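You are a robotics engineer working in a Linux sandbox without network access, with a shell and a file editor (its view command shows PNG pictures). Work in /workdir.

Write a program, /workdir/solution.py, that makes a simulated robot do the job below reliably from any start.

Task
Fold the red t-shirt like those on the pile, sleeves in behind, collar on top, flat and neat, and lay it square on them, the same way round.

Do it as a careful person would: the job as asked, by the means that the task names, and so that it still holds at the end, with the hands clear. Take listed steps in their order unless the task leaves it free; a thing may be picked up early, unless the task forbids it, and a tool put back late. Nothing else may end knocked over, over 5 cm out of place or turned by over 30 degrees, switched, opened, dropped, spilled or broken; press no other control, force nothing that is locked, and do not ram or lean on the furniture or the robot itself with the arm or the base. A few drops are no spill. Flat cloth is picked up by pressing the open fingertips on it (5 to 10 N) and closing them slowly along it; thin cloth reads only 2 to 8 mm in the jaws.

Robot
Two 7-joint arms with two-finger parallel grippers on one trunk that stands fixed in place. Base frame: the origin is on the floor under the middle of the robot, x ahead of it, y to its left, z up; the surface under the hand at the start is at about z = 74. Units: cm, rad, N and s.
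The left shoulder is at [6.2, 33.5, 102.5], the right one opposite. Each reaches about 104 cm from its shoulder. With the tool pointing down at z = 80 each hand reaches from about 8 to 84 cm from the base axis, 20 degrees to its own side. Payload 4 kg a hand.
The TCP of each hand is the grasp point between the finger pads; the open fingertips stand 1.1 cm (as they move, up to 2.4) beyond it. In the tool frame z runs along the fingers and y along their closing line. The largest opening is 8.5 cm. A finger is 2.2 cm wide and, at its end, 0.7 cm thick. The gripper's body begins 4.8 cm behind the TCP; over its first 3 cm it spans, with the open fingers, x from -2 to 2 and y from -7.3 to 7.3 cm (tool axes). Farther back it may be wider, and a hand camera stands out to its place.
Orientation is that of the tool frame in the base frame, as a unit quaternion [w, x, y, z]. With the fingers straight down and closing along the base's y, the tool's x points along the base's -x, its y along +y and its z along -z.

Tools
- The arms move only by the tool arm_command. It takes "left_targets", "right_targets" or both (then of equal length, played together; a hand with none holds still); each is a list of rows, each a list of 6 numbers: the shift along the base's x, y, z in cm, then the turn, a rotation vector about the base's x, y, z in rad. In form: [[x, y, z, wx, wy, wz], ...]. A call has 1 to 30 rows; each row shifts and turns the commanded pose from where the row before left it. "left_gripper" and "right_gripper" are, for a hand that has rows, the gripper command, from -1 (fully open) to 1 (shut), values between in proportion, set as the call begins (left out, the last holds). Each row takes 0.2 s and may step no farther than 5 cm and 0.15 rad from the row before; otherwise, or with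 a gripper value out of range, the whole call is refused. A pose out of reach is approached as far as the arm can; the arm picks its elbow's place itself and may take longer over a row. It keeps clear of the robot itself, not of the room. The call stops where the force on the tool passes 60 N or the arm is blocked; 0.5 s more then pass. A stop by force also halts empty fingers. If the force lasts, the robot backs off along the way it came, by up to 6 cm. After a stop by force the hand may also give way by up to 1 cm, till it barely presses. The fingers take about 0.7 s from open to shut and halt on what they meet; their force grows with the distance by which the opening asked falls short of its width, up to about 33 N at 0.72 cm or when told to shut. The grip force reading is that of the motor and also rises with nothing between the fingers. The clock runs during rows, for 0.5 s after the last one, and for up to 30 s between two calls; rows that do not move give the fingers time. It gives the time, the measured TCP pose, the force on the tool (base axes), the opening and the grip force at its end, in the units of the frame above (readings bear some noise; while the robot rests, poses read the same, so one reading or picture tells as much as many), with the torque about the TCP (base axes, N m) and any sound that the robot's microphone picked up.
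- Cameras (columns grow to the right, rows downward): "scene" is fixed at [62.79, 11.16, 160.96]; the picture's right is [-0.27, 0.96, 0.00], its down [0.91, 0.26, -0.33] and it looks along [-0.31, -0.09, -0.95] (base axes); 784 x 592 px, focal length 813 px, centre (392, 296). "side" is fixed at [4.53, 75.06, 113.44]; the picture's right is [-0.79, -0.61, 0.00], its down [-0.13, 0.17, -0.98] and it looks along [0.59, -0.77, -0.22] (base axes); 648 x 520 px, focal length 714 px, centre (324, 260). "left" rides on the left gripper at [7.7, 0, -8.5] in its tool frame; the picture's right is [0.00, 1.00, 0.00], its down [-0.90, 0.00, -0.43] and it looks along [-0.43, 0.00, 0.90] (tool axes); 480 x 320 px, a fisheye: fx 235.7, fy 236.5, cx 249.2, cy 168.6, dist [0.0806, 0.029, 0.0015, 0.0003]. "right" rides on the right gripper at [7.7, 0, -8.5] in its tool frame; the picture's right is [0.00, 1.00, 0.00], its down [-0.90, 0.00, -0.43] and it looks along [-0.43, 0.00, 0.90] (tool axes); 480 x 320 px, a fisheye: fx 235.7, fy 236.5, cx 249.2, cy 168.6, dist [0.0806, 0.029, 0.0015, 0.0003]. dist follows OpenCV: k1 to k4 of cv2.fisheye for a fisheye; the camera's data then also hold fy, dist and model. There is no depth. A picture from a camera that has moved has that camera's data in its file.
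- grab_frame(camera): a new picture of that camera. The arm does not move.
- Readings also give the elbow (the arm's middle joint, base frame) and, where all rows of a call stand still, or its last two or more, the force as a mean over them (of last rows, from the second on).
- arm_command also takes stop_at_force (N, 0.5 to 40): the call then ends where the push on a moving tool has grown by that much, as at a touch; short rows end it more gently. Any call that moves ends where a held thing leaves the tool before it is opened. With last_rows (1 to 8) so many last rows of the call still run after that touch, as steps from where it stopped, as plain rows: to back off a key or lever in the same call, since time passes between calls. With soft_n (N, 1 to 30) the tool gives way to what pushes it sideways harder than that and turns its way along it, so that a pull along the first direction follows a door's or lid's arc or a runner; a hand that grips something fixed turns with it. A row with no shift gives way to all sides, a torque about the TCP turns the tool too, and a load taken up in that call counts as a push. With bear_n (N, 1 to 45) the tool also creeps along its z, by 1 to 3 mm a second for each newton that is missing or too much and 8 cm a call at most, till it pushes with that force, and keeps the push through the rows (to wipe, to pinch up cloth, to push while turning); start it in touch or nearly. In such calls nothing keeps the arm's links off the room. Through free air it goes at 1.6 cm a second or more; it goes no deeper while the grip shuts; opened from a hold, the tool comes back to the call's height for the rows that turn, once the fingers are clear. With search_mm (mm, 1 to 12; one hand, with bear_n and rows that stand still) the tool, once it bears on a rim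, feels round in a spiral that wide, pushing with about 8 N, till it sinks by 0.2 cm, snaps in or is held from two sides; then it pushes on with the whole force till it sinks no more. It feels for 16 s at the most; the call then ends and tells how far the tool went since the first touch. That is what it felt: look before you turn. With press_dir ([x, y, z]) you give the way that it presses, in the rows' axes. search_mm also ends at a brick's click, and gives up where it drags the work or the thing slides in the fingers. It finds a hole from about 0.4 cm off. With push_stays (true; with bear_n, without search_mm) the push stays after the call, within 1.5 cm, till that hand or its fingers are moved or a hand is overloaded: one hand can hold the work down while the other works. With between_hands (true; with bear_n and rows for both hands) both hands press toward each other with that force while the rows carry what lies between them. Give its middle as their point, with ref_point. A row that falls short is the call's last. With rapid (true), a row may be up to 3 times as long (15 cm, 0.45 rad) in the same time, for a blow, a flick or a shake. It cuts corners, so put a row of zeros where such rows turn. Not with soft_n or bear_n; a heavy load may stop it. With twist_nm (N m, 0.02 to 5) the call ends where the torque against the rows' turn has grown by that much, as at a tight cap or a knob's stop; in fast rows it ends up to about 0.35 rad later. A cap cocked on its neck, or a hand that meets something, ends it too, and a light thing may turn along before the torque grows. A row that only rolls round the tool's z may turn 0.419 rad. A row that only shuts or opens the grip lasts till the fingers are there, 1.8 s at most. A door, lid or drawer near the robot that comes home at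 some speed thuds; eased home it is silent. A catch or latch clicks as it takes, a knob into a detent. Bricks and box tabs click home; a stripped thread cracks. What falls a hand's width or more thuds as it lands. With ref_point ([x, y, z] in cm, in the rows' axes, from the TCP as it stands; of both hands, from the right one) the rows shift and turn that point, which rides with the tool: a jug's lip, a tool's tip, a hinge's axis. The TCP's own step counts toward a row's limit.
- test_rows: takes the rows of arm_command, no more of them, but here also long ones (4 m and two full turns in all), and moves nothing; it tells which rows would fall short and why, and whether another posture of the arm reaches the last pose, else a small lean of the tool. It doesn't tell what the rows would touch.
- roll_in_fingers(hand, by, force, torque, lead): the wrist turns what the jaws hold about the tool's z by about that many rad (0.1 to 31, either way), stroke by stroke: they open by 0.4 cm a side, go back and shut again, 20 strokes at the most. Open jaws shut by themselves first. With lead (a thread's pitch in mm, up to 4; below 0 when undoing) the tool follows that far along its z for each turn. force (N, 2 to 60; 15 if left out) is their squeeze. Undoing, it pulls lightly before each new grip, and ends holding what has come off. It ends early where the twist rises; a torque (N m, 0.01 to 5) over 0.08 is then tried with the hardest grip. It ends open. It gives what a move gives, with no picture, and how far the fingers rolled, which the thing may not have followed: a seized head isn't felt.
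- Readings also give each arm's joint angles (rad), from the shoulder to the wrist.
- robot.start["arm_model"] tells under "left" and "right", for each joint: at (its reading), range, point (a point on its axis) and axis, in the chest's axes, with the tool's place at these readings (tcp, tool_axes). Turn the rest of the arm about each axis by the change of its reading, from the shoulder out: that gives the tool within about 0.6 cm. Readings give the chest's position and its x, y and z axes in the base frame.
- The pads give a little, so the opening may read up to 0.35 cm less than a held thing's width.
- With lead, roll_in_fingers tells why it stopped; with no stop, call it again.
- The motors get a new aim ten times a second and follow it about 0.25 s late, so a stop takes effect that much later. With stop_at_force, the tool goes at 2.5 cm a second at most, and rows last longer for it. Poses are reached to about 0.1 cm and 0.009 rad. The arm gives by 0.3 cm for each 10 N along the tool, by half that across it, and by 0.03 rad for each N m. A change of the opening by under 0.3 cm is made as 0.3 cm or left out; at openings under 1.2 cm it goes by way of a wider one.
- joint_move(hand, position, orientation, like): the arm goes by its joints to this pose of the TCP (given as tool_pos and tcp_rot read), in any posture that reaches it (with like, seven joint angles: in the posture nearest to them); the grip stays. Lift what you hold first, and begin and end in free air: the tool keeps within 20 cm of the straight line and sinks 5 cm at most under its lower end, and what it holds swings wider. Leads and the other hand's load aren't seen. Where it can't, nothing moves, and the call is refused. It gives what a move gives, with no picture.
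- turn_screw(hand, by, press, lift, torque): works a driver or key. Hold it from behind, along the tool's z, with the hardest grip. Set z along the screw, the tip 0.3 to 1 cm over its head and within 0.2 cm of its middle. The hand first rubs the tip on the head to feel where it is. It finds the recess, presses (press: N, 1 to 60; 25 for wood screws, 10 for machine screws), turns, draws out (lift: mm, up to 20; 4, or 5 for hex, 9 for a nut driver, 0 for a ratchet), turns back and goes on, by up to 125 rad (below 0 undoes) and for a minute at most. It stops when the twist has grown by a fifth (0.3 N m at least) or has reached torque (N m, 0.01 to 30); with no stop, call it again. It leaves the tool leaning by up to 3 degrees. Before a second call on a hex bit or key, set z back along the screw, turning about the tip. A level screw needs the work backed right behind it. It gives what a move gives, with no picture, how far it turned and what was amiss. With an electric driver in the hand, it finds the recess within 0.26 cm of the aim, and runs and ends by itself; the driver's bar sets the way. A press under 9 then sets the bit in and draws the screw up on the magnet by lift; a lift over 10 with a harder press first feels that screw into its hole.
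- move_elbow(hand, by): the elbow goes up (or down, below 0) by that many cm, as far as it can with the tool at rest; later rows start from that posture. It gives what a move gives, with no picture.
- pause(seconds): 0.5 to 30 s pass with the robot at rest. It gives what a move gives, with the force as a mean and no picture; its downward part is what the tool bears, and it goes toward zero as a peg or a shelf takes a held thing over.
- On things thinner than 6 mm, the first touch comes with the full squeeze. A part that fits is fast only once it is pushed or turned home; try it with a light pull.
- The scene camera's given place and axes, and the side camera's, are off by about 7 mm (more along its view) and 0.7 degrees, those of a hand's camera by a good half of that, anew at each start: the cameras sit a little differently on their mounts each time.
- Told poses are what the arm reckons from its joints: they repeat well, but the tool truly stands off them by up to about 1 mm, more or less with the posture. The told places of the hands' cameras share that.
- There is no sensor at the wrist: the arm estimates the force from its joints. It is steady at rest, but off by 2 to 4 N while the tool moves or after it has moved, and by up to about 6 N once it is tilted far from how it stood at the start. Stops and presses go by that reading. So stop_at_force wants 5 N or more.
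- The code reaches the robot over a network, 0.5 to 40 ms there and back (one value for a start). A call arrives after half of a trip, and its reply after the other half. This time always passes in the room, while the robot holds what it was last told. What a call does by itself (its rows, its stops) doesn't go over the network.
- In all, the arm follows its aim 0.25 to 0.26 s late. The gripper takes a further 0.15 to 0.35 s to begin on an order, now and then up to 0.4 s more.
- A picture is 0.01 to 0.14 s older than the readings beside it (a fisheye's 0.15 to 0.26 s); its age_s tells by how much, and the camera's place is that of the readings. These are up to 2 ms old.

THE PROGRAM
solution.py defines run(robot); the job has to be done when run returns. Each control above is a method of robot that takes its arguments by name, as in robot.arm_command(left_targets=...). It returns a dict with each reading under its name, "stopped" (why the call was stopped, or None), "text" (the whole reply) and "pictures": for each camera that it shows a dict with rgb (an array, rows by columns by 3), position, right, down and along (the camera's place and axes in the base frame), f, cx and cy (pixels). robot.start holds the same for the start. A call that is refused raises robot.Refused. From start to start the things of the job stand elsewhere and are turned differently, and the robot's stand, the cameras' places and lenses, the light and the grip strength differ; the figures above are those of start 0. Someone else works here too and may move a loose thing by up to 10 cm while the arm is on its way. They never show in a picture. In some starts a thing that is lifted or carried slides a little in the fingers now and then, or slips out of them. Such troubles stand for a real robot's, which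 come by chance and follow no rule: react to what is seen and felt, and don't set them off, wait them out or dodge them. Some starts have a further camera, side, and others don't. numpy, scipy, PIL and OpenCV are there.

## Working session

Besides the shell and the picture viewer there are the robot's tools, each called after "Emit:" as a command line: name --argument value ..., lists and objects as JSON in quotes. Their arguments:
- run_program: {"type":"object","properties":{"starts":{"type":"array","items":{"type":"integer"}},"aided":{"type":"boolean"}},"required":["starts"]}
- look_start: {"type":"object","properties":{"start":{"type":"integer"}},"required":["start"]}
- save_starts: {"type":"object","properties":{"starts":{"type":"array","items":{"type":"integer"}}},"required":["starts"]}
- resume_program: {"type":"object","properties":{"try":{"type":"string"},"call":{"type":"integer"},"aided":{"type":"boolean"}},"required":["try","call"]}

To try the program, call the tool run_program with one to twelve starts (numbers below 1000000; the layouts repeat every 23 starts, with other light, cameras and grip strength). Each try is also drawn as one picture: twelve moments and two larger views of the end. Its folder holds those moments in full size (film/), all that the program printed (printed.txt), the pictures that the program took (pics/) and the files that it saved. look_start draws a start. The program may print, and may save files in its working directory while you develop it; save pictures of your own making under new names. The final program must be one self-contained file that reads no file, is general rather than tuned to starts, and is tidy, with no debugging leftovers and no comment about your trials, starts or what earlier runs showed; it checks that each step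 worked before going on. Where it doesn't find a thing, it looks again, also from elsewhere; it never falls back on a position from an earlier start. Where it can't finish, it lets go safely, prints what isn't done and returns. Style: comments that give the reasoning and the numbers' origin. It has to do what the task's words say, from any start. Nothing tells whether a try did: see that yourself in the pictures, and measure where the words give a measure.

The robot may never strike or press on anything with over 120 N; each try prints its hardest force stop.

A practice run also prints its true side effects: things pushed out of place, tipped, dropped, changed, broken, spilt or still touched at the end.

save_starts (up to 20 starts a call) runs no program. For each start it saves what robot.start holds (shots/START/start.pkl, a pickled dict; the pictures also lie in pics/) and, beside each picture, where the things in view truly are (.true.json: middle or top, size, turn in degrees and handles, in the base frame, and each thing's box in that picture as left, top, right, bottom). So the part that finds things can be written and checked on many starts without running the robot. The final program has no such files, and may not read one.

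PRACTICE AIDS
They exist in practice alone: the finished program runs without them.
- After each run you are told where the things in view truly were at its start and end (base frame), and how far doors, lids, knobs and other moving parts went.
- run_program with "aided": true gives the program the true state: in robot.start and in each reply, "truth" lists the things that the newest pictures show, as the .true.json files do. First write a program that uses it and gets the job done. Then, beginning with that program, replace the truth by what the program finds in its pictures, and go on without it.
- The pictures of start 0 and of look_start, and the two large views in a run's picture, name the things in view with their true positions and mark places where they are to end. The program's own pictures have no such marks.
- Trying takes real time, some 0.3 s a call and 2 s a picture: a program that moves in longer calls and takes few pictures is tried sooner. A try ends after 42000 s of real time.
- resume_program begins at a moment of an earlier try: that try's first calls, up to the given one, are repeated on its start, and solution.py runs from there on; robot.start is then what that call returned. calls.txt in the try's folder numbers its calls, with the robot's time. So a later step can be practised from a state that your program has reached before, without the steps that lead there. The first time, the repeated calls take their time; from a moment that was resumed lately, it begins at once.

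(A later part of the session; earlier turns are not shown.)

```bash
cd /workdir; cat w/b_vision.py; cat w/x_log.py; cat w/x_var.py; cat w/x_b6.py; cat w/build.sh
```

```text
# ---------------------------------------------------------------- seeing

def resample(shot, points):
    """A fisheye picture's colours at these points, and how well it sees each (0: not at all)."""
    rays = (points - shot["position"]).astype(np.float32)
    x, y, z = (rays @ np.float32(shot[axis]) for axis in CAMERA_AXES)
    off_axis = np.hypot(x, y) + 1e-6
    theta = np.arctan2(off_axis, z)
    scale = theta * np.polyval(np.r_[shot["dist"][::-1], 1].astype(np.float32), theta ** 2) / off_axis
    col = np.float32(shot["cx"] + shot["f"] * scale * x)
    row = np.float32(shot["cy"] + shot["fy"] * scale * y)
    rgb = cv2.remap(np.ascontiguousarray(shot["rgb"][..., :3]), col, row, cv2.INTER_LINEAR)
    # The hand's own fingers fill the picture from 25 rows under its centre on.
    border = np.minimum(np.minimum(col, shot["rgb"].shape[1] - 1 - col), np.minimum(row, shot["cy"] + 22 - row))
    distance = length(rays)
    weight = np.clip(border / 12, 0, 1) * (rays[..., 2] / distance) ** 4 * (30 / distance) ** 2
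    for centre, radius in shot["balls"]:
        to_ball = np.float32(centre - shot["position"])
        nearest = np.clip(rays @ to_ball / distance, 0, distance)
        weight[to_ball @ to_ball - 2 * nearest * (rays @ to_ball) / distance + nearest ** 2 < radius ** 2] = 0
    return rgb, weight


def chroma(rgb):
    """log(R/G) and log(G/B): these stay the same in light and shade."""
    return -np.diff(np.log(np.float32(rgb) + 4), axis=-1)


def redness(rgb):
    """1 for the shirt, 0 for all else. log(RB/G^2) is about 0.6 for red and 0 or less for wood."""
    tint = chroma(rgb)
    return np.clip((np.minimum(tint[..., 0] - tint[..., 1], tint[..., 0] - 0.2) - 0.1) / 0.3, 0, 1)


def disc(radius):
    return cv2.getStructuringElement(cv2.MORPH_ELLIPSE, (2 * int(radius) + 1,) * 2)


CAMERA_AXES = ("right", "down", "along")


def remounted(shot, error):
    """The picture's data with the camera shifted (cm) and turned (rad) along its own axes."""
    axes = np.array([shot[name] for name in CAMERA_AXES])
    turned = Rotation.from_rotvec(error[3:] @ axes).apply(axes)
    return dict(shot, position=shot["position"] + error[:3] @ axes, **dict(zip(CAMERA_AXES, turned)))


def mount_errors(shots, points, bare, cell):
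    """The error of each hand camera's mount: that which makes the grain of the bare table fall
    on the same places in all pictures. Least squares, from coarse to fine."""
    expected = np.tile([0.4, 0.4, 0.4, 0.006, 0.006, 0.006], 2)     # 4 mm and 0.35 degrees
    errors = np.zeros(12)
    for blur in np.array([0.8, 0.8, 0.8, 0.5, 0.5, 0.5, 0.3, 0.3, 0.3]) / cell:
        grains, weights, slopes = [], [], []
        for shot in shots:
            own = slice(0, 6) if shot["hand"] == LEFT else slice(6, 12)
            shot = remounted(shot, errors[own])
            rgb, weight = resample(shot, points)
            light, valid = np.log(rgb.sum(-1, dtype=np.float32) + 30), np.float32(bare & (weight > 0))
            fine, coarse = (cv2.GaussianBlur(light * valid, (0, 0), s) / (cv2.GaussianBlur(valid, (0, 0), s) + 1e-6)
                            for s in (blur, 2 * blur))
            grain, weight = fine - coarse, np.sqrt(weight) * cv2.erode(valid, disc(3 * blur))
            # How the grain at each point changes if the ray to it shifts or turns with the camera.
            rays, (dx, dy) = (points - shot["position"])[::2, ::2], np.array(np.gradient(grain, cell))[:, ::2, ::2]
            change = np.dstack([-dx, -dy, (dx * rays[..., 0] + dy * rays[..., 1]) / rays[..., 2]])
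            axes = np.array([shot[name] for name in CAMERA_AXES])
            slope = np.zeros(dx.shape + (12,))
            slope[..., own] = np.dstack([change @ axes.T, np.cross(rays, change) @ axes.T])
            grains.append(grain[::2, ::2, None]), weights.append(weight[::2, ::2, None]), slopes.append(slope)
        weights = np.array(weights)
        both = np.concatenate([slopes, grains], -1)
        both -= (both * weights).sum(0) / (weights.sum(0) + 1e-9)
        # Shadows and glints differ between the pictures, and count less.
        rows = (both * np.sqrt(weights / (1 + (both[..., 12:] / 0.01) ** 2)))[weights[..., 0] > 0] / 0.05
        normal = rows.T @ rows
        errors -= np.linalg.solve(normal[:12, :12] + np.diag(expected ** -2.0), normal[:12, 12] + errors / expected ** 2)
    return {LEFT: errors[:6], RIGHT: errors[6:]}


class TopView:
    """Several pictures thrown onto the level z and merged, as if seen from straight above."""

    def __init__(self, shots, centre, half, z, cell=0.2):
        self.cell, self.z, self.origin = cell, z, np.asarray(centre[:2], float) - half
        steps = np.arange(0, 2 * half, cell)
        self.xy = self.origin + lattice(steps, steps)
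        points = np.dstack([self.xy, np.full(self.xy.shape[:2], z)])
        self.layers = [resample(shot, points) for shot in shots]
        self.weight = sum(weight for _, weight in self.layers)

    def merged(self, score):
        return sum(score(rgb) * weight for rgb, weight in self.layers) / (self.weight + 1e-9)

    def at(self, image, points):
        """The image's values at points of the base frame."""
        index = np.rint((np.asarray(points) - self.origin) / self.cell).astype(int)
        index = np.clip(index, 0, image.shape[0] - 1)
        return image[index[..., 0], index[..., 1]]

    def shape(self, mask, thinnest=0.4):
        """The largest patch of a mask, or None if there is none."""
        mask = cv2.morphologyEx(np.uint8(mask), cv2.MORPH_OPEN, disc(thinnest / self.cell))
        contours, _ = cv2.findContours(mask, cv2.RETR_EXTERNAL, cv2.CHAIN_APPROX_NONE)
        contour = max(contours, key=cv2.contourArea, default=None)
        if contour is None or cv2.contourArea(contour) * self.cell ** 2 < 40:
            return None
        return Shape(self, contour)

    def red(self):
        return self.shape(self.merged(redness) > 0.5)


class Shape:
    """A patch on a top view, with its outline running anticlockwise in steps of STEP."""

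    STEP = 0.5

    def __init__(self, view, contour):
        self.view = view
        self.mask = cv2.drawContours(np.zeros(view.weight.shape, np.uint8), [contour], 0, 1, -1)
        self.area = self.mask.sum() * view.cell ** 2
        self.middle = view.xy[self.mask > 0].mean(0)
        inner, outer = (cv2.distanceTransform(m, cv2.DIST_L2, 5) for m in (self.mask, 1 - self.mask))
        self.signed = (inner - outer - (self.mask - 0.5)) * view.cell
        points = view.origin + contour[:, 0, ::-1] * view.cell
        if cv2.contourArea(np.float32(points), True) < 0:
            points = points[::-1]
        points = sum(np.roll(points, k, 0) for k in range(-2, 3)) / 5
        self.outline = along_line(np.vstack([points, points[:1]]), self.STEP)

    def depth(self, points):
        """How far inside the outline the points lie (below 0: outside)."""
        return self.view.at(self.signed, points)

    def whole(self):
        """Whether the pictures show all round the patch."""
        unseen = np.pad(self.view.weight[1:-1, 1:-1] <= 0, 1, constant_values=True)
        return not (unseen & (self.signed > -1)).any()

    def edge(self, start, direction):
        """The point where a ray from inside leaves the patch."""
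        ray = start + np.arange(0, 60, 0.1)[:, None] * direction
        return ray[np.argmax(self.depth(ray) < 0)]

    def corners(self, least=0.8):
        """Indices of the outline's points where it turns by over `least` rad within 3.5 cm."""
        k = int(3.5 / self.STEP)
        turn = wrap(angle(np.roll(self.outline, -k, 0) - self.outline)
                    - angle(self.outline - np.roll(self.outline, k, 0)))
        around = np.max([np.roll(turn, shift) for shift in range(-k, k + 1)], 0)
        return np.flatnonzero((turn >= around) & (turn > least))

    def inside_of(self, tip, by):
        """The point `by` in from a tip, toward the middle of the cloth round it, and that direction."""
        near = tip + lattice(*[np.arange(-4, 4.1, 0.25)] * 2).reshape(-1, 2)
        near = near[(length(near - tip) < 4) & (self.depth(near) > 0)]
        inward = angle(near.mean(0) - tip)
        return tip + by * unit(inward), inward

    def fit(self, border, place, shift, turn):
        """The place, near the given one, that lays the border on the outline, and the mean misfit."""
        for _ in range(4):
            steps = np.linspace(-1, 1, 13)
            grid = np.stack(np.meshgrid(shift * steps, shift * steps, turn * steps), -1).reshape(-1, 3)
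            points = placed((place + grid)[:, None], border)
            # Beyond 2 cm a point belongs to some other edge, and must not pull.
            misfit = np.minimum(np.abs(self.depth(points)), 2).mean(1) + 1e-3 * length(grid[:, :2])
            place = place + grid[np.argmin(misfit)]
            shift, turn = shift / 3, turn / 3
        return place, misfit.min()


class Box:
    """A rectangle on the table: its place (middle and direction) and size."""

    def __init__(self, place, long, wide):
        self.place, self.long, self.wide = place, long, wide

    def distance(self, points):
        """How far points lie outside it (below 0: inside)."""
        beyond = np.abs(seen_from(self.place, points)) - (self.long / 2, self.wide / 2)
        return length(np.maximum(beyond, 0)) + np.minimum(beyond.max(-1), 0)


def find_table_and_pile(view, shirt):
    """The table top as a Box, and the patch on it that is neither wood nor red (or None)."""
    tint = np.dstack([view.merged(lambda rgb: chroma(rgb)[..., k]) for k in (0, 1)])
    wood = np.median(tint[(length(view.xy - shirt.middle) < 35) & (view.weight > 0)], axis=0)
    warmth = tint @ wood / (wood @ wood)
    light = view.merged(lambda rgb: np.log(rgb.sum(-1) + 30.0))
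    dyed = (length(tint - warmth[..., None].clip(0, 1) * wood) > 0.3) & (view.weight > 0)
    plain = (view.weight > 0) & (cv2.dilate(np.uint8(dyed), disc(3 / view.cell)) == 0)
    # Going out from the shirt in each direction, the table ends at the first long straight line
    # across which colour and brightness jump: by 0.4 or more, where planks and shadows give 0.25.
    out, across, turns = np.arange(4, 120, 0.5), np.arange(-30, 30.1, 2), np.radians(np.arange(360))
    edges = []
    for turn in turns:
        points = placed(np.r_[shirt.middle, turn], lattice(out, across))
        warm, bright, known = (view.at(image, points) for image in (warmth, light, plain))
        jump = (warm[:-4] - warm[4:] + np.abs(bright[:-4] - bright[4:])) * (known[:-4] & known[4:])
        line = np.percentile(jump, 40, axis=1)
        first = np.argmax(line >= min(0.35, 0.9 * line.max()))
        at = first + np.argmax(line[first:first + 5])
        edges.append((out[at + 2], np.minimum(jump[at], 1).mean()) if line[at] > 0.15 else (out[-1], 0))
    edges = np.array(edges).reshape(4, 90, 2)
    best = np.argmax(edges[..., 1].sum(0))
    ahead, left, behind, right = edges[:, best, 0]
    middle = placed(np.r_[shirt.middle, turns[best]], ((ahead - behind) / 2, (left - right) / 2))
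    table = Box(np.r_[middle, turns[best]], ahead + behind, left + right)
    other = (length(tint - wood) > 0.3) & (view.weight > 0) & (table.distance(view.xy) < -2) & (shirt.signed < -1)
    return table, view.shape(other & dyed, thinnest=4) or view.shape(other, thinnest=6)


def folded_outline(long, wide):
    """A folded shirt round its middle. The shoulders slope by 2 cm and the neck dips by 1.1."""
    u, v = long / 2, wide / 2
    half = [(-u, 0), (0.5 - u, v - 1.2), (2 - u, v - 0.6), (u - 2, v), (u - 1, 6.2), (u, 5.1), (u - 0.8, 2.8), (u - 1.1, 0)]
    return along_line(half + [(a, -b) for a, b in half[-2::-1]], 0.7)


class Folded(Box):
    """The box of a folded shirt, directed toward its collar."""

    def __init__(self, shape):
        self.shape = shape
        square = np.radians(cv2.minAreaRect(np.float32(shape.outline))[2])
        fits = []
        for turn in square + np.arange(4) * np.pi / 2:
            place = np.r_[shape.middle, wrap(turn)]
            own = seen_from(place, shape.outline)
            place[:2] = placed(place, (own.min(0) + own.max(0)) / 2)
            size = np.ptp(own, axis=0)
            fits.append((*shape.fit(folded_outline(*size), place, 1.0, 0.1), size))
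        fits.sort(key=lambda fit: fit[1])
        self.place, self.misfit, (self.long, self.wide) = fits[0]
        self.sure = fits[1][1] / fits[0][1]


# The red shirt laid flat, measured in pictures of it.
SHIRT_LENGTH = 43.0     # hem to the collar's tips
SHIRT_WIDTH = 30.5


def find_hem(shirt, toward_collar=None):
    """The hem's left and right corner if it lies free: a straight edge of the shirt's width
    between two corners, with cloth behind it and none beside it. Otherwise None."""
    best, outline = (1.7, None), shirt.outline
    corners = shirt.corners()
    for i in corners:
        for j in corners:
            span = length(outline[j] - outline[i])
            count = (j - i) % len(outline)
            if not 23 < span < 34 or count * shirt.STEP > 1.25 * span:
                continue
            place = np.r_[outline[j], angle(outline[j] - outline[i]) + np.pi / 2]
            bow = np.abs(seen_from(place, np.roll(outline, -i, 0)[:count])[:, 0]).max()
            behind = shirt.depth(placed(place, lattice(np.arange(3, 14), np.linspace(3, span - 3, 12)))) > 0
            beside = shirt.depth(placed(place, lattice(np.arange(0, 7), [-6, -4, span + 4, span + 6]))) > 0
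            doubt = bow / 2.5 + 8 * (1 - behind.mean()) + 3 * beside.mean() + abs(span - SHIRT_WIDTH + 1) / 5
            if toward_collar is not None:
                doubt += 0.6 * abs(wrap(place[2] - toward_collar))
            if doubt < best[0]:
                best = (doubt, (outline[i], outline[j]))
    find_hem.doubt = best[0]
    return best[1]


def seam_strength(view, curve, places):
    """For each place of a curve, how much darker the cloth is on it than 0.6 cm to either side."""
    brightness = cv2.GaussianBlur(view.merged(lambda rgb: np.log(rgb.sum(-1) + 12.0)), (0, 0), 0.15 / view.cell)
    normal = unit(angle(np.gradient(curve, axis=0)) + np.pi / 2)
    on, inner, outer = (view.at(brightness, placed(places[:, None], curve + k * normal)) for k in (0, -0.6, 0.6))
    return np.clip(np.minimum(inner, outer) - on, -0.04, 0.04).mean(1)


def find_neck(view, guess):
    """The front neckline's place (midway between the collar's tips) near a guess, and how
    clearly it stands out from the plain cloth, in standard deviations."""
    arc = np.linspace(-1.25, 1.25, 31)
    curve = np.stack([-5.6 * np.cos(arc), 5.7 * np.sin(arc)], -1)
    grid = np.stack(np.meshgrid(np.arange(-2.5, 2.6, 0.2), np.arange(-4, 4.1, 0.2), [0]), -1).reshape(-1, 3)
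    places = np.c_[placed(guess, grid[:, :2]), guess[2] + grid[:, 2]]
    strength = seam_strength(view, curve, places)
    spread = 1.5 * np.median(np.abs(strength - np.median(strength)))
    return places[np.argmax(strength)], (strength.max() - np.median(strength)) / spread


# ======== development logging
import time, traceback, json
_log=open('log.txt','a'); _n=[0]; _truth={}; _t0=time.time()
def LOG(*a):
    _log.write(' '.join(str(np.round(x,2).tolist()) if isinstance(x,(np.ndarray,float,np.floating)) else str(x) for x in a)+'\n'); _log.flush()
def DRAW(name,view,shape=None,pts=(),lines=()):
    im=sum(rgb*w[...,None] for rgb,w in view.layers)/(view.weight[...,None]+1e-9)
    im=np.ascontiguousarray(np.uint8(im)[::-1,::-1,::-1]); n=im.shape[0]
    px=lambda p: tuple(int(round(v)) for v in (n-1-(np.asarray(p)[:2]-view.origin)/view.cell)[::-1])
    for sh in ([] if shape is None else shape if isinstance(shape,list) else [shape]):
        for p in sh.outline[::2]: cv2.circle(im,px(p),0,(0,255,255),-1)
    for p in pts: cv2.circle(im,px(p),3,(255,0,0),1)
    for l in lines:
        for p in l: cv2.circle(im,px(p),0,(255,255,255),-1)
    _n[0]+=1; cv2.imwrite('d%02d_%s.png'%(_n[0],name),im)
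def _wrap(cls,name,before=None,after=None):
    f=getattr(cls,name)
    def g(self,*a,**k):
        if before: before(self,*a,**k)
        r=f(self,*a,**k)
        if after: after(self,r,*a,**k)
        return r
    setattr(cls,name,g)
def _red():
    t=_truth.get('red'); return '' if not t else 'TRUTH c%s n%s open %s top %s'%(t['own_corners'],t['neck'],t['lies_open'],t['top_z'])
def SCENE(s,name):
    for cam in ('scene','side'):
        if cam in s.arms.robot.start['pictures']:
            im=s.arms.robot.grab_frame(camera=cam)['pictures'][cam]['rgb']; _n[0]+=1; cv2.imwrite('d%02d_%s_%s.jpg'%(_n[0],name,cam),np.ascontiguousarray(im[...,2::-1]))
def _note(s,**k):
    if 'front' in k: DRAW('neck',s.close)
    if 'lifted' in k or ('sleeves' in k and 'front' not in k) or 'hanging' in k or 'down' in k or 'size' in k or 'lo' in k or 'edges' in k: SCENE(s,next(iter(k)))
    LOG('   =',*[x for a,v in k.items() for x in (a,np.array(v))],_red())
Job.note=_note
for _m in ('survey','draw_out','lay_by_corners','lay_by_hem','spread_sleeves','fold_side','fold_in_half','lay_on_pile','look_at_result'):
    _wrap(Job,_m,before=(lambda m:lambda s,*a,**k:LOG('##',m,'t',s.arms.reading['time'],'real',round(time.time()-_t0)))(_m))
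_wrap(Job,'survey',after=lambda s,r:DRAW('survey',s.shirt.view,[s.shirt],[r]))
_wrap(Job,'feel_height',after=lambda s,r,*a:LOG('height',r,a[0]))
_wrap(Job,'calibrate',after=lambda s,r,*a:LOG('mount',*[s.arms.mount[h]*[1,1,1,57,57,57] for h in HANDS]))
def _pile(s,r,*a):
    p=s.pile; t=_truth.get('teal'); DRAW('pile',p.shape.view,p.shape,lines=[placed(p.place,folded_outline(p.long,p.wide))])
    LOG('pile',p.place,p.long,p.wide,'misfit',p.misfit,'sure',p.sure,*(('err',seen_from(np.r_[t['centre'][:2],np.radians(t['yaw']+90)],p.place[:2]),np.degrees(wrap(p.place[2]-np.radians(t['yaw']+90)))) if t else ()))
_wrap(Job,'look_at_pile',after=_pile)
_wrap(Job,'look_at_shirt',after=lambda s,r,*a,**k:(DRAW('shirt',r.view,r),LOG('shirt area',r.area,_red())))
_wrap(Job,'best_place',after=lambda s,r,*a,**k:LOG('place',r,'cost',s.plan_cost))
_wrap(Job,'pinch',before=lambda s,g,*a,**k:(DRAW('pinch',s.shirt.view,s.shirt,[p for p,_ in g.values()]),LOG('pinch',*[x for h,(p,a) in g.items() for x in (h,p,a)],_red())),
      after=lambda s,r,g,*a,**k:LOG('   got',*[(s.arms.opening(h),s.arms.reading[h+'_gripper_force']) for h in g]))
_wrap(Job,'check_unmoved',after=lambda s,r,*a:LOG('   unmoved',s.wrong))
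_wrap(Job,'look_at_result',after=lambda s,r:(LOG(json.dumps(_truth)),DRAW('result',s.shirt.view,s.shirt,lines=[placed(s.pile.place,folded_outline(s.pile.long,s.pile.wide))])))
_fh=find_hem
def find_hem(*a):
    r=_fh(*a); LOG('hem',None if r is None else np.array(r),'doubt',find_hem.doubt); return r
class _Late(BaseException): pass
class _Spy:
    def __init__(s,robot): s.r=robot; s.start=robot.start; s.Refused=robot.Refused; s.t=robot.start['time']; s.see(robot.start)
    def see(s,r):
        for t in r.get('truth',[]) or []:
            for k in ('red','teal','grey'):
                if k+' t-shirt' in t['name']: _truth[k]=t
    def grab_frame(s,**a):
        r=s.r.grab_frame(**a); s.see(r); return r
    def __getattr__(s,n): return getattr(s.r,n)
    def joint_move(s,**a):
        r=s.r.joint_move(**a); h=a['hand']; LOG('joint_move',r['time'],r['stopped'],r[h+'_tool_pos'],r[h+'_joint angles']); s.t=r['time']; return r
    def arm_command(s,**a):
        if time.time()>DEADLINE: raise _Late()
        t=time.time(); r=s.r.arm_command(**a); hs=[h for h in HANDS if h+'_targets' in a]
        LOG(f"  t={r['time']} dt={r['time']-s.t:.1f} rows={len(a[hs[0]+'_targets'])} real={time.time()-t:.0f}",r['stopped'] or '',*[f"{h[0].upper()} {r[h+'_tool_pos']} F{r[h+'_force']} w={r[h+'_gripper_width']} g={r[h+'_gripper_force']} J{np.round(r[h+'_joint angles'],1).tolist()}".replace(', ',',') for h in hs])
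        s.t=r['time']
        for l in r['text'].split('\n'):
            if l and not any(l.startswith(x) for x in ('time','left_','right_','chest','left joints','right joints')): LOG('      !',l)
        if 'out of reach' in r['text']: LOG('      !!',r['text'].replace('\n',' | '))
        return r
_run=run
def run(robot):
    try:
        spy=_Spy(robot); main(spy)
    except _Late: LOG('LATE'); print('LATE')
    except Exception: LOG(traceback.format_exc()); print(traceback.format_exc()[-400:])
    LOG('END real',round(time.time()-_t0))
def main(robot): _run(robot)

_HEAP={0:53.6,1:65.7,2:62.7,3:51.0,4:65.4,5:59.5,6:56.3,7:62.1,8:49.0,9:63.3,10:41.0,11:56.4,12:52.0,13:67.9,14:57.7,15:59.9,16:48.8,17:60.9,18:62.3,19:63.6,20:66.2,21:52.0,22:68.4}
_PILE={0:(58.7,-20.1),1:(66.9,-8),2:(67.1,-50),3:(47.5,-30.7),4:(57.3,-22.4),5:(51.6,-26.6),6:(48.2,-31.2),7:(61.3,-37.2),8:(47.2,-29.7),9:(53.1,-34.7),10:(53,-47.5),11:(60.3,-34.7),12:(56.6,-53.2),13:(48.9,-61.2),14:(65.1,-16.2),15:(43.6,-25.9),16:(54.8,-57.4),17:(52.3,-29.2),18:(58.9,-37.6),19:(68.7,-0.6),20:(58.5,-35.3),21:(45.1,-38.9),22:(76.6,-31.4)}
def _layout():
    t=_truth.get('teal'); r=_truth.get('red')
    if not t: return -1
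    return min(_PILE,key=lambda k:np.hypot(*(np.array(_PILE[k])-t['centre'][:2]))+(abs(_HEAP[k]-r['centre'][0]) if r and 'centre' in r else 0))
def main(robot):
    k=_layout(); v=VARIANTS.get(k,{}); globals().update(v); LOG('layout',k,v)
    job=Job(robot); job.get_bearings()
    for _ in range(ATTEMPTS):
        try:
            job.attempt(); return
        except Mishap as m:
            LOG('MISHAP',m); print('mishap',m); job.let_go()
ATTEMPTS=1
VARIANTS={0:dict(TRANSFER='sides',SCOOP=0.3,BITE=3.0),
1:dict(TRANSFER='sides',SCOOP=0.0,BITE=3.0,SPREAD_V=14.5,CUFF_AT=2.0,PAT=True),
4:dict(TRANSFER='sides',SCOOP=0.6,BITE=2.6,SPREAD_V=10.5,CUFF_ARC=0.9,HALF_ARC=8.0),
5:dict(SINGLE=True,TRANSFER='sides',SCOOP=0.3,BITE=2.2,SPREAD_LIFT=22.0,CUFF_ARC=0.45,OVERSHOOT=0.5),
2:dict(SCOOP=0.6),
11:dict(SCOOP=0.0,BITE=3.2,SPREAD_V=14.5,CUFF_ARC=0.9),
12:dict(SINGLE=True,SCOOP=1.0,SPREAD_V=10.5,CUFF_AT=2.0,OVERSHOOT=0.5),
13:dict(SCOOP=0.6,BITE=3.5,SPREAD_LIFT=13.0,HALF_ARC=8.0),
22:dict(SCOOP=0.3,SPREAD_LIFT=22.0,CUFF_ARC=0.45,HEM_SLACK=2.0,CUFF_SLACK=1.5,PAT=True),
14:dict(SCOOP=0.6,SPREAD_V=14.5,SPREAD_LIFT=13.0,WIPE=5.0,OVERSHOOT=0.5,HALF_ARC=2.5),
19:dict(SCOOP=1.0,BITE=2.0,CUFF_ARC=0.9,CUFF_AT=2.0,HEM_SLACK=2.0,CUFF_SLACK=1.5),
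3:dict(SCOOP=0.0,BITE=2.6,SPREAD_V=16.0,WIPE=2.5,OVERSHOOT=0.5)}
#!/bin/bash
# build.sh minutes extra-files...
m=$1; shift
cd /workdir/w; cat a_motion.py b_vision.py c_job.py x_log.py "$@" > /workdir/solution.py
echo "DEADLINE=$(( $(date +%s) + m*60 ))" >> /workdir/solution.py
```

```bash
cd /workdir; sed -n 1,380p w/c_job.py
```

```text
# ---------------------------------------------------------------- the job

PINCH_OPENING = 3.2     # gathers a ridge 1.5 cm high, which is enough to carry the shirt
LOOK_HEIGHT = 38.0      # fingertips over the table; a picture then spans 42 cm of it
HALF = SHIRT_LENGTH / 2
DRAG = 8.0
LET_GO = 1.2
SPREAD_V = 12.5
SPREAD_LIFT = 17.0
HEM_SLACK = 1.2
CUFF_SLACK = 0.6
CUFF_ARC = 0.7
CUFF_AT = 0.0
WIPE = 3.5
OVERSHOOT = 2.0
HALF_ARC = 4.0
TRANSFER = 'neck'
SCOOP = 0.6
BITE = 2.6
PAT = False
SINGLE_COST = 8.0
SINGLE = False
SECOND_LAY = -1


def overreach(hand, point, z=0):
    """How awkward it is to have the hand at this point, z over the table. 0 is easy."""
    reach = length(point - SHOULDER[hand][:2])
    # An upright hand reaches 71 cm, a leaning one 95, and high up it must lean sooner.
    return ((np.maximum(reach - (74 if z < 5 else 80), 0) / 8) ** 2 + np.maximum(reach - 91, 0) ** 2
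            + (np.maximum(34 - reach, 0) / 5) ** 2)


def askew(hand, point, inward):
    """How awkward a pinch of an edge is: the hand may lean only along the edge, which gains 16 cm."""
    arm = point - SHOULDER[hand][:2]
    along, across = ((arm * unit(inward + turn)).sum(-1) for turn in (0, np.pi / 2))
    return (np.maximum(np.hypot(along - 3.5, np.maximum(np.abs(across) - 16, 0)) - 69, 0) / 2.5) ** 2


def strain(left, right, z):
    """How awkward it is to have both hands at these points."""
    cost = 0
    for hand, own, other in ((LEFT, left, right), (RIGHT, right, left)):
        arm = own - SHOULDER[hand][:2]
        share = np.clip(((other - SHOULDER[hand][:2]) * arm).sum(-1) / length(arm) ** 2, 0, 1)
        gap = length(SHOULDER[hand][:2] + share[..., None] * arm - other)
        # Each hand is 15 cm wide, and has to stay on its own side of the other arm.
        crossed = (SIDE[hand] * wrap(bearing(hand, other) - angle(arm)) > 0) & (share < 1)
        gap = np.where(crossed, -gap, gap)
        cost = cost + overreach(hand, own, z) + (np.maximum(np.minimum(21, 0.9 * length(own - other)) - gap, 0) / 2.5) ** 2
    return cost


CUFF_TURN = 0.48        # the sleeves point this far down from square


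def side_fold_costs(places, side):
    """How awkward a side fold is for each choice of (hand at the cuff, hand at the hem)."""
    inward = places[..., 2] - side * np.pi / 2
    cuff, hem = ([placed(places, (u, side * v)) for v in vs] for u, vs in ((-7, (21.5, -3)), (19, (14.5, 5))))
    costs = {}
    for a in HANDS:
        for b in HANDS:
            cost = askew(a, cuff[0], inward - side * CUFF_TURN) + askew(b, hem[0], inward)
            for p, q in zip(cuff, hem):
                if a == b:
                    cost = cost + overreach(a, p) + overreach(b, q) + SINGLE_COST / 2
                else:
                    cost = cost + (strain(p, q, 0) if a == LEFT else strain(q, p, 0))
            costs[a, b] = cost
    return costs


def shared_out(points):
    """Gives one of two points to each hand."""
    a, b = points
    return dict(zip(HANDS, (a, b) if strain(a, b, 0) <= strain(b, a, 0) else (b, a)))


def pair(u, v, height=0.0):
    """Both hands side by side."""
    return (u, v), (u, -v), height


class Job:
    def __init__(self, robot):
        self.arms = Arms(robot)
        self.table_z = 74.0
        self.table = self.pile = self.pile_top = self.shirt = None

    # ------------------------------------------------------------ looking

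    def parked(self, hand):
        return in_air(hand, SHOULDER[hand][:2] + (30, 0), self.table_z + 32, 0)

    def eye(self, hand, xy, height, target, heading):
        """The pose at xy (or as near as an upright hand gets) whose camera shows the target."""
        arm = xy - SHOULDER[hand][:2]
        arm = arm * np.clip(length(arm), 26, 88 - height) / length(arm)
        pose = np.r_[SHOULDER[hand][:2] + arm, self.table_z + height, heading, 0, 0]
        for _ in range(3):
            ray = np.r_[target, self.table_z] - pose[:3] - tool_axes(pose) @ CAMERA
            # The middle of what the fingers leave free lies 0.12 rad behind their own direction.
            pose[4:] = unit(angle(ray)) * np.arctan2(length(ray[:2]), -ray[2]) + 0.12 * unit(heading)
        return pose

    def pictures(self, poses, hands=None):
        """Goes to the poses and takes pictures; the last row lets the arms come to rest."""
        self.arms.move({hand: [pose, pose] for hand, pose in poses.items()})
        return [self.arms.picture(hand) for hand in hands or poses]

    def rise(self):
        """Lifts the hands clear of everything on the table."""
        aims = self.arms.aim
        low = [hand for hand in HANDS if aims[hand][2] < self.table_z + 12]
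        if low:
            self.arms.move({h: [in_air(h, aims[h][:2], self.table_z + 14, aims[h][3], aims[h][4:])] for h in low})

    def survey(self):
        """Looks over all that is in reach, more widely if need be. Returns the pile's rough place."""
        shots = []
        for spread in (0.0, 0.7, -0.5):
            for far in (-8, 22, 62):
                spots = {hand: np.array([38.0, 20 * SIDE[hand]]) for hand in HANDS}
                shots += self.pictures({h: self.eye(h, xy, LOOK_HEIGHT, xy + far * unit(spread * SIDE[h]), spread * SIDE[h])
                                        for h, xy in spots.items()})
            view = TopView(shots, (55, 0), 100, self.table_z, 0.5)
            shirt = view.red()
            if shirt is not None:
                self.table, pile = find_table_and_pile(view, shirt)
                if pile is not None:
                    self.shirt = shirt
                    return pile.middle
        raise Mishap("no red shirt or no pile in sight")

    def bare(self, points, pile):
        """How far the points lie from all that is not bare table."""
        return np.min([-self.table.distance(points), -self.shirt.depth(points), length(points - pile) - 16], 0)

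    def feel_height(self, xy, start):
        """Touches what lies at xy, coming down from height start, and returns its height."""
        hand = min(HANDS, key=lambda h: length(xy - SHOULDER[h][:2]))
        low = on_cloth(hand, xy, self.table_z, bearing(hand, xy), 0)
        if low is None:
            raise Mishap("the pile is out of reach")
        over = in_air(hand, low[:2], start + 4, low[3])
        low[4:] = over[4:]
        self.arms.move({hand: [over, raised(over, -4)], OTHER[hand]: [self.parked(OTHER[hand])] * 2}, opening=0)
        for _ in range(5):
            try:
                self.arms.move({hand: [raised(low, -2)]}, stop_at_force=7)
                break
            except Mishap:
                # The force reading is noisy. After a true touch the hand can't go 4 mm deeper.
                touch = self.arms.aim[hand]
                self.arms.move({hand: [raised(touch, -0.4)]})
                if self.arms.measured(hand, touch[3])[2] > touch[2] - 0.2:
                    self.arms.move({hand: [raised(touch, 3), in_air(hand, touch[:2], self.table_z + 18, touch[3])]},
                                   opening=PINCH_OPENING)
                    return touch[2] - 1.1 * np.sin(length(touch[4:]))
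        raise Mishap("felt nothing where the pictures show a surface")

    def calibrate(self, pile):
        """Finds how the hand cameras sit on their mounts, from pictures at three headings."""
        shots = []
        for heading, x in ((1.4, 54), (0, 46), (0, 68), (-1.4, 54)):
            shots += self.pictures({h: self.eye(h, np.array([50.0, 20 * SIDE[h]]), 32, np.array([x, 14 * SIDE[h]]), heading * SIDE[h])
                                    for h in HANDS})
        xy = lattice(np.arange(28, 90, 0.25), np.arange(-55, 55, 0.25))
        errors = mount_errors(shots, np.dstack([xy, np.full(xy.shape[:2], self.table_z)]), self.bare(xy, pile) > 4, 0.25)
        for hand in HANDS:
            self.arms.mount[hand] += errors[hand]

    def views_from_above(self, target, height):
        """Four pictures by the nearer hand, from two opposite sides."""
        hand = min(HANDS, key=lambda h: length(target - SHOULDER[h][:2]))
        out, shots = bearing(hand, target), []
        for heading in (out + 1.4, out - 1.4):
            for ahead in (-4, 4):
                xy = target + (ahead - 6) * unit(heading)
                shots += self.pictures({hand: self.eye(hand, xy, height, target + ahead * unit(heading), heading),
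                                        OTHER[hand]: self.parked(OTHER[hand])}, [hand])
        return shots

    def look_at_pile(self, near):
        for height in (29, 40):
            shots = self.views_from_above(near, height)
            # The top shirt's outline lies about 1 cm under its top.
            view = TopView(shots, near, 30, self.pile_top - 1)
            if self.pile is None:
                middle = length(view.xy - near) < 4
                self.pile_tint = np.median(np.vstack([chroma(rgb)[middle & (w > 0)] for rgb, w in view.layers]), 0)
            shape = view.shape(view.merged(self.like_pile) > 0.5, thinnest=0.6)
            if shape is not None and shape.whole():
                self.pile = Folded(shape)
                return
            near = near if shape is None else shape.middle
        raise Mishap("the pile is not in full view")

    def like_pile(self, rgb):
        return np.clip(1.5 - length(chroma(rgb) - self.pile_tint) / 0.28, 0, 1)

    def look_at_shirt(self, near, level=0.4, spread=9.0):
        """Both cameras look at the shirt till its whole outline, `level` over the table, is seen."""
        self.rise()
        for attempt in range(3):
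            spots = {h: near - 10 * unit(bearing(h, near)) + (0, 8 * SIDE[h]) for h in HANDS}
            shots = []
            for ahead in (spread, -spread):
                headings = {h: bearing(h, near) / 2 for h in HANDS}
                shots += self.pictures({h: self.eye(h, spots[h], LOOK_HEIGHT, near + ahead * unit(headings[h]), headings[h])
                                        for h in HANDS})
            shirt = TopView(shots, near, 40, self.table_z + level).red()
            if shirt is not None and shirt.whole():
                self.shirt = shirt
                return shirt
            if shirt is None:
                self.survey()
            near, spread = (shirt or self.shirt).middle, spread + 5
        raise Mishap("the shirt is not in full view")

    def get_bearings(self):
        self.arms.untangle()
        near = self.survey()
        spots = lattice(np.arange(30, 70, 2), np.arange(-50, 50, 2)).reshape(-1, 2)
        reach = np.min([length(spots - SHOULDER[hand][:2]) for hand in HANDS], 0)
        spot = spots[np.argmax(np.minimum(self.bare(spots, near), 12) - np.abs(reach - 50) / 10)]
        self.table_z = self.feel_height(spot, self.table_z + 4)
        self.pile_top = self.feel_height(near, self.table_z + 12)
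        self.calibrate(near)
        self.look_at_pile(near)

    # ------------------------------------------------------------ planning

    def wall_room(self, points):
        """How far the points lie from the table's far edge and its ends, where walls may stand."""
        own = seen_from(self.table.place, points)
        room = np.concatenate([(self.table.long / 2, self.table.wide / 2) - sign * own for sign in (1, -1)], -1)
        facing_robot = np.argmin(np.cos(self.table.place[2] + np.arange(4) * np.pi / 2))
        return np.delete(room, facing_robot, -1).min(-1)

    def neck_costs(self, places):
        """How awkward it is for each hand to take the folded shirt by the neck, and to lay it on the pile."""
        goal = placed(self.pile.place, (8, 0))
        return {h: 2 * askew(h, placed(places, (0, 0)), places[..., 2] + np.pi) + 2 * overreach(h, goal) for h in HANDS}

    def folding_cost(self, places):
        """How awkward the steps after the hem's lay are."""
        cost = sum(np.min(list(side_fold_costs(places, side).values()), 0) for side in (1, -1))
        for hand in HANDS:
            cost += sum(askew(hand, placed(places, (-19, SIDE[hand] * v)), places[:, 2]) for v in (7.5, 12.5))
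            if TRANSFER == 'sides':
                cost += askew(hand, placed(places, (18, SIDE[hand] * 8)), places[:, 2] - SIDE[hand] * np.pi / 2)
        if TRANSFER == 'neck':
            cost += np.min(list(self.neck_costs(np.c_[placed(places, (HALF, 0)), places[:, 2]]).values()), 0)
        return cost

    def best_place(self, cloth, grips, further=None):
        """Where to lay the shirt so that the outline `cloth` stays on bare table and the hands can
        be at all the grips (left point, right point, height)."""
        places = np.stack(np.meshgrid(np.arange(34, 86, 2.0), np.arange(-60, 61, 2.0), np.arange(-1.4, 1.41, 0.1)), -1).reshape(-1, 3)
        cost = 0.3 * np.abs(places[:, 2]) + (further(places) if further else 0)
        outline = along_line(cloth + cloth[:1], 7)
        for point in np.vstack([outline, outline[::3] / 2, [(0, 0)]]):
            spot = placed(places, point)
            room = np.minimum(-self.table.distance(spot), self.pile.distance(spot) - 1)
            cost += (np.maximum(5 - room, 0) / 2.5) ** 2 + 3 * np.maximum(1 - room, 0) ** 2
        for left, right, z in grips:
            a, b = placed(places, left), placed(places, right)
            # The camera stands 10 cm out from the fingers.
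            cost += strain(a, b, z) + sum(np.maximum(13 - self.wall_room(point), 0) ** 2 for point in (a, b))
        self.plan_cost = cost.min()
        return places[np.argmin(cost)]

    # ------------------------------------------------------------ handling cloth

    def check_unmoved(self, hand, point):
        """A last look from close by: the cloth round the point must lie as the shirt was seen."""
        view = TopView([self.arms.picture(hand)], point, 6, self.shirt.view.z)
        seen = (view.weight > 0) & (length(view.xy - point) < 5.5)
        depth = self.shirt.depth(view.xy)
        wrong = np.where(view.merged(redness) > 0.5, depth < -1.5, depth > 1.5)
        self.wrong = wrong[seen].sum() / max(seen.sum(), 1)
        if self.wrong > 0.15:
            raise Mishap("the shirt has been moved")

    def pinch(self, grips, opening=PINCH_OPENING, roll=0.0, apart=0.0, scoop=0.0, level=0.0, hover=8.0, later=0.0):
        """Pinches the cloth at {hand: (point, direction of the closing line)}.

        At an edge that direction points inward, and `roll` brings the outer finger down to the
        table while the inner one stands on the cloth. With scoop = 1 only the outer one travels.
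        """
        poses, middle = {}, np.mean([xy for xy, _ in grips.values()], 0)
        for hand, (xy, inward) in grips.items():
            lean = roll * unit(inward) + apart * unit(angle(middle - xy))
            poses[hand] = on_cloth(hand, xy, self.table_z + level, facing_out(hand, xy, inward + np.pi / 2, later), opening, lean)
            if poses[hand] is None:
                raise Mishap("the cloth is out of reach")
        self.arms.move({h: [in_air(h, pose[:2], pose[2] + hover, pose[3], pose[4:])] for h, pose in poses.items()}, opening=opening)
        for hand, (xy, _) in grips.items():
            self.check_unmoved(hand, xy)
        shifts = {h: opening / 2 * np.r_[scoop * unit(inward), -0.5 * np.sin(roll), 0, 0, 0] for h, (_, inward) in grips.items()}
        for deeper in (0.0, 0.15, 0.3):
            self.arms.move({h: [raised(pose, 2.5), raised(pose, 0.6), raised(pose, -deeper)] for h, pose in poses.items()})
            self.arms.move({h: [self.arms.aim[h] + share * shifts[h] for share in ((0.4, 0.8, 1) if scoop else (0,))]
                            for h in poses}, opening=0)
            poses = {h: pose for h, pose in poses.items() if not self.holds(h)}
            if not poses:
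                return
            self.arms.move({h: [raised(pose, 2.5)] for h, pose in poses.items()}, opening=opening + 0.8)
        raise Mishap("the fingers got no cloth")

    def tip_grip(self, tip, by):
        """A pinch whose ridge points at a tip of the shirt."""
        point, inward = self.shirt.inside_of(tip, by)
        return point, inward + np.pi / 2

    def edge_grip(self, start, outward, inset=0.5):
        """A pinch of the edge that a ray from start meets: of the fingers' 3.2 cm, 1.1 lie beside it."""
        return self.shirt.edge(start, unit(outward)) - inset * unit(outward), outward + np.pi

    def holds(self, hand):
        return self.arms.opening(hand) > 0.03

    def check_held(self, hands):
        for hand in hands:
            if not self.holds(hand):
                raise Mishap("the %s hand lost the cloth" % hand)

    def carry(self, stations, apart=0.0):
        """Takes both hands through stations (left point, right point, height over the table).
        The hands turn with the line between them, so the cloth is not twisted."""
        aims = self.arms.aim
        here = np.r_[aims[LEFT][:3], aims[RIGHT][:3]]
        line, turned = angle(here[:2] - here[3:5]), 0.0
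        paths = {hand: [] for hand in HANDS}
        for left, right, height in stations:
            z = self.table_z + np.broadcast_to(height, 2)
            there = np.r_[left, z[0], right, z[1]]
            for share in np.linspace(0, 1, int(length((there - here).reshape(2, 3)).max() / 4.3) + 2)[1:]:
                points = (here + share * (there - here)).reshape(2, 3)
                span = (1 - share) * length(here[:2] - here[3:5]) + share * length(left - right)
                turned += wrap(angle(points[0] - points[1]) - line - turned)
                for hand, point in zip(HANDS, points):
                    outward = SIDE[hand] * unit(line + turned)
                    xy = points[:, :2].mean(0) + span / 2 * outward
                    paths[hand].append(in_air(hand, xy, point[2], aims[hand][3] + turned, -apart * outward))
            here = there
        self.lead(paths)

    def lead(self, paths):
        """Moves hands that hold cloth. A leaning hand ends higher: its lower finger must not scrape."""
        self.arms.move({h: path[:-1] + [raised(path[-1], 1.2 * np.sin(length(path[-1][4:])))] for h, path in paths.items()})
        self.check_held(paths)

    def let_go(self, wipes=None):
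        """Opens the fingers and lifts them. With {hand: direction} they first slide on that way,
        so that the rear finger strokes down the edge that the pinch has turned up."""
        aims, paths = self.arms.aim, {}
        if wipes:
            self.arms.move({h: [aims[h]] for h in wipes}, opening=3.0)
        for hand in wipes or HANDS:
            pose, way = aims[hand], unit(wipes[hand]) if wipes else 0
            steps = ((0.45, 0), (1, 0.4), (1.1, 4), (0.8, 11)) if wipes else ((0, 0), (0, 3), (0, np.clip(self.table_z + 30 - pose[2], 3, 12)))
            paths[hand] = [in_air(hand, pose[:2] + on * WIPE * way, pose[2] + up, pose[3], pose[4:]) for on, up in steps]
        self.arms.move(paths, opening=None if wipes else PINCH_OPENING + 0.5)

    def span(self):
        return length(self.arms.aim[LEFT][:3] - self.arms.aim[RIGHT][:3])

    @staticmethod
    def across(place, u, span, height):
        """A station with the hands side by side, u along the frame `place`."""
        return placed(place, (u, span / 2)), placed(place, (u, -span / 2)), height

    def halfway(self, station, share, span, height):
        """A station part of the way from where the hands are to another one."""
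        left, right = (self.arms.aim[h][:2] * (1 - share) + point * share for h, point in zip(HANDS, station))
```

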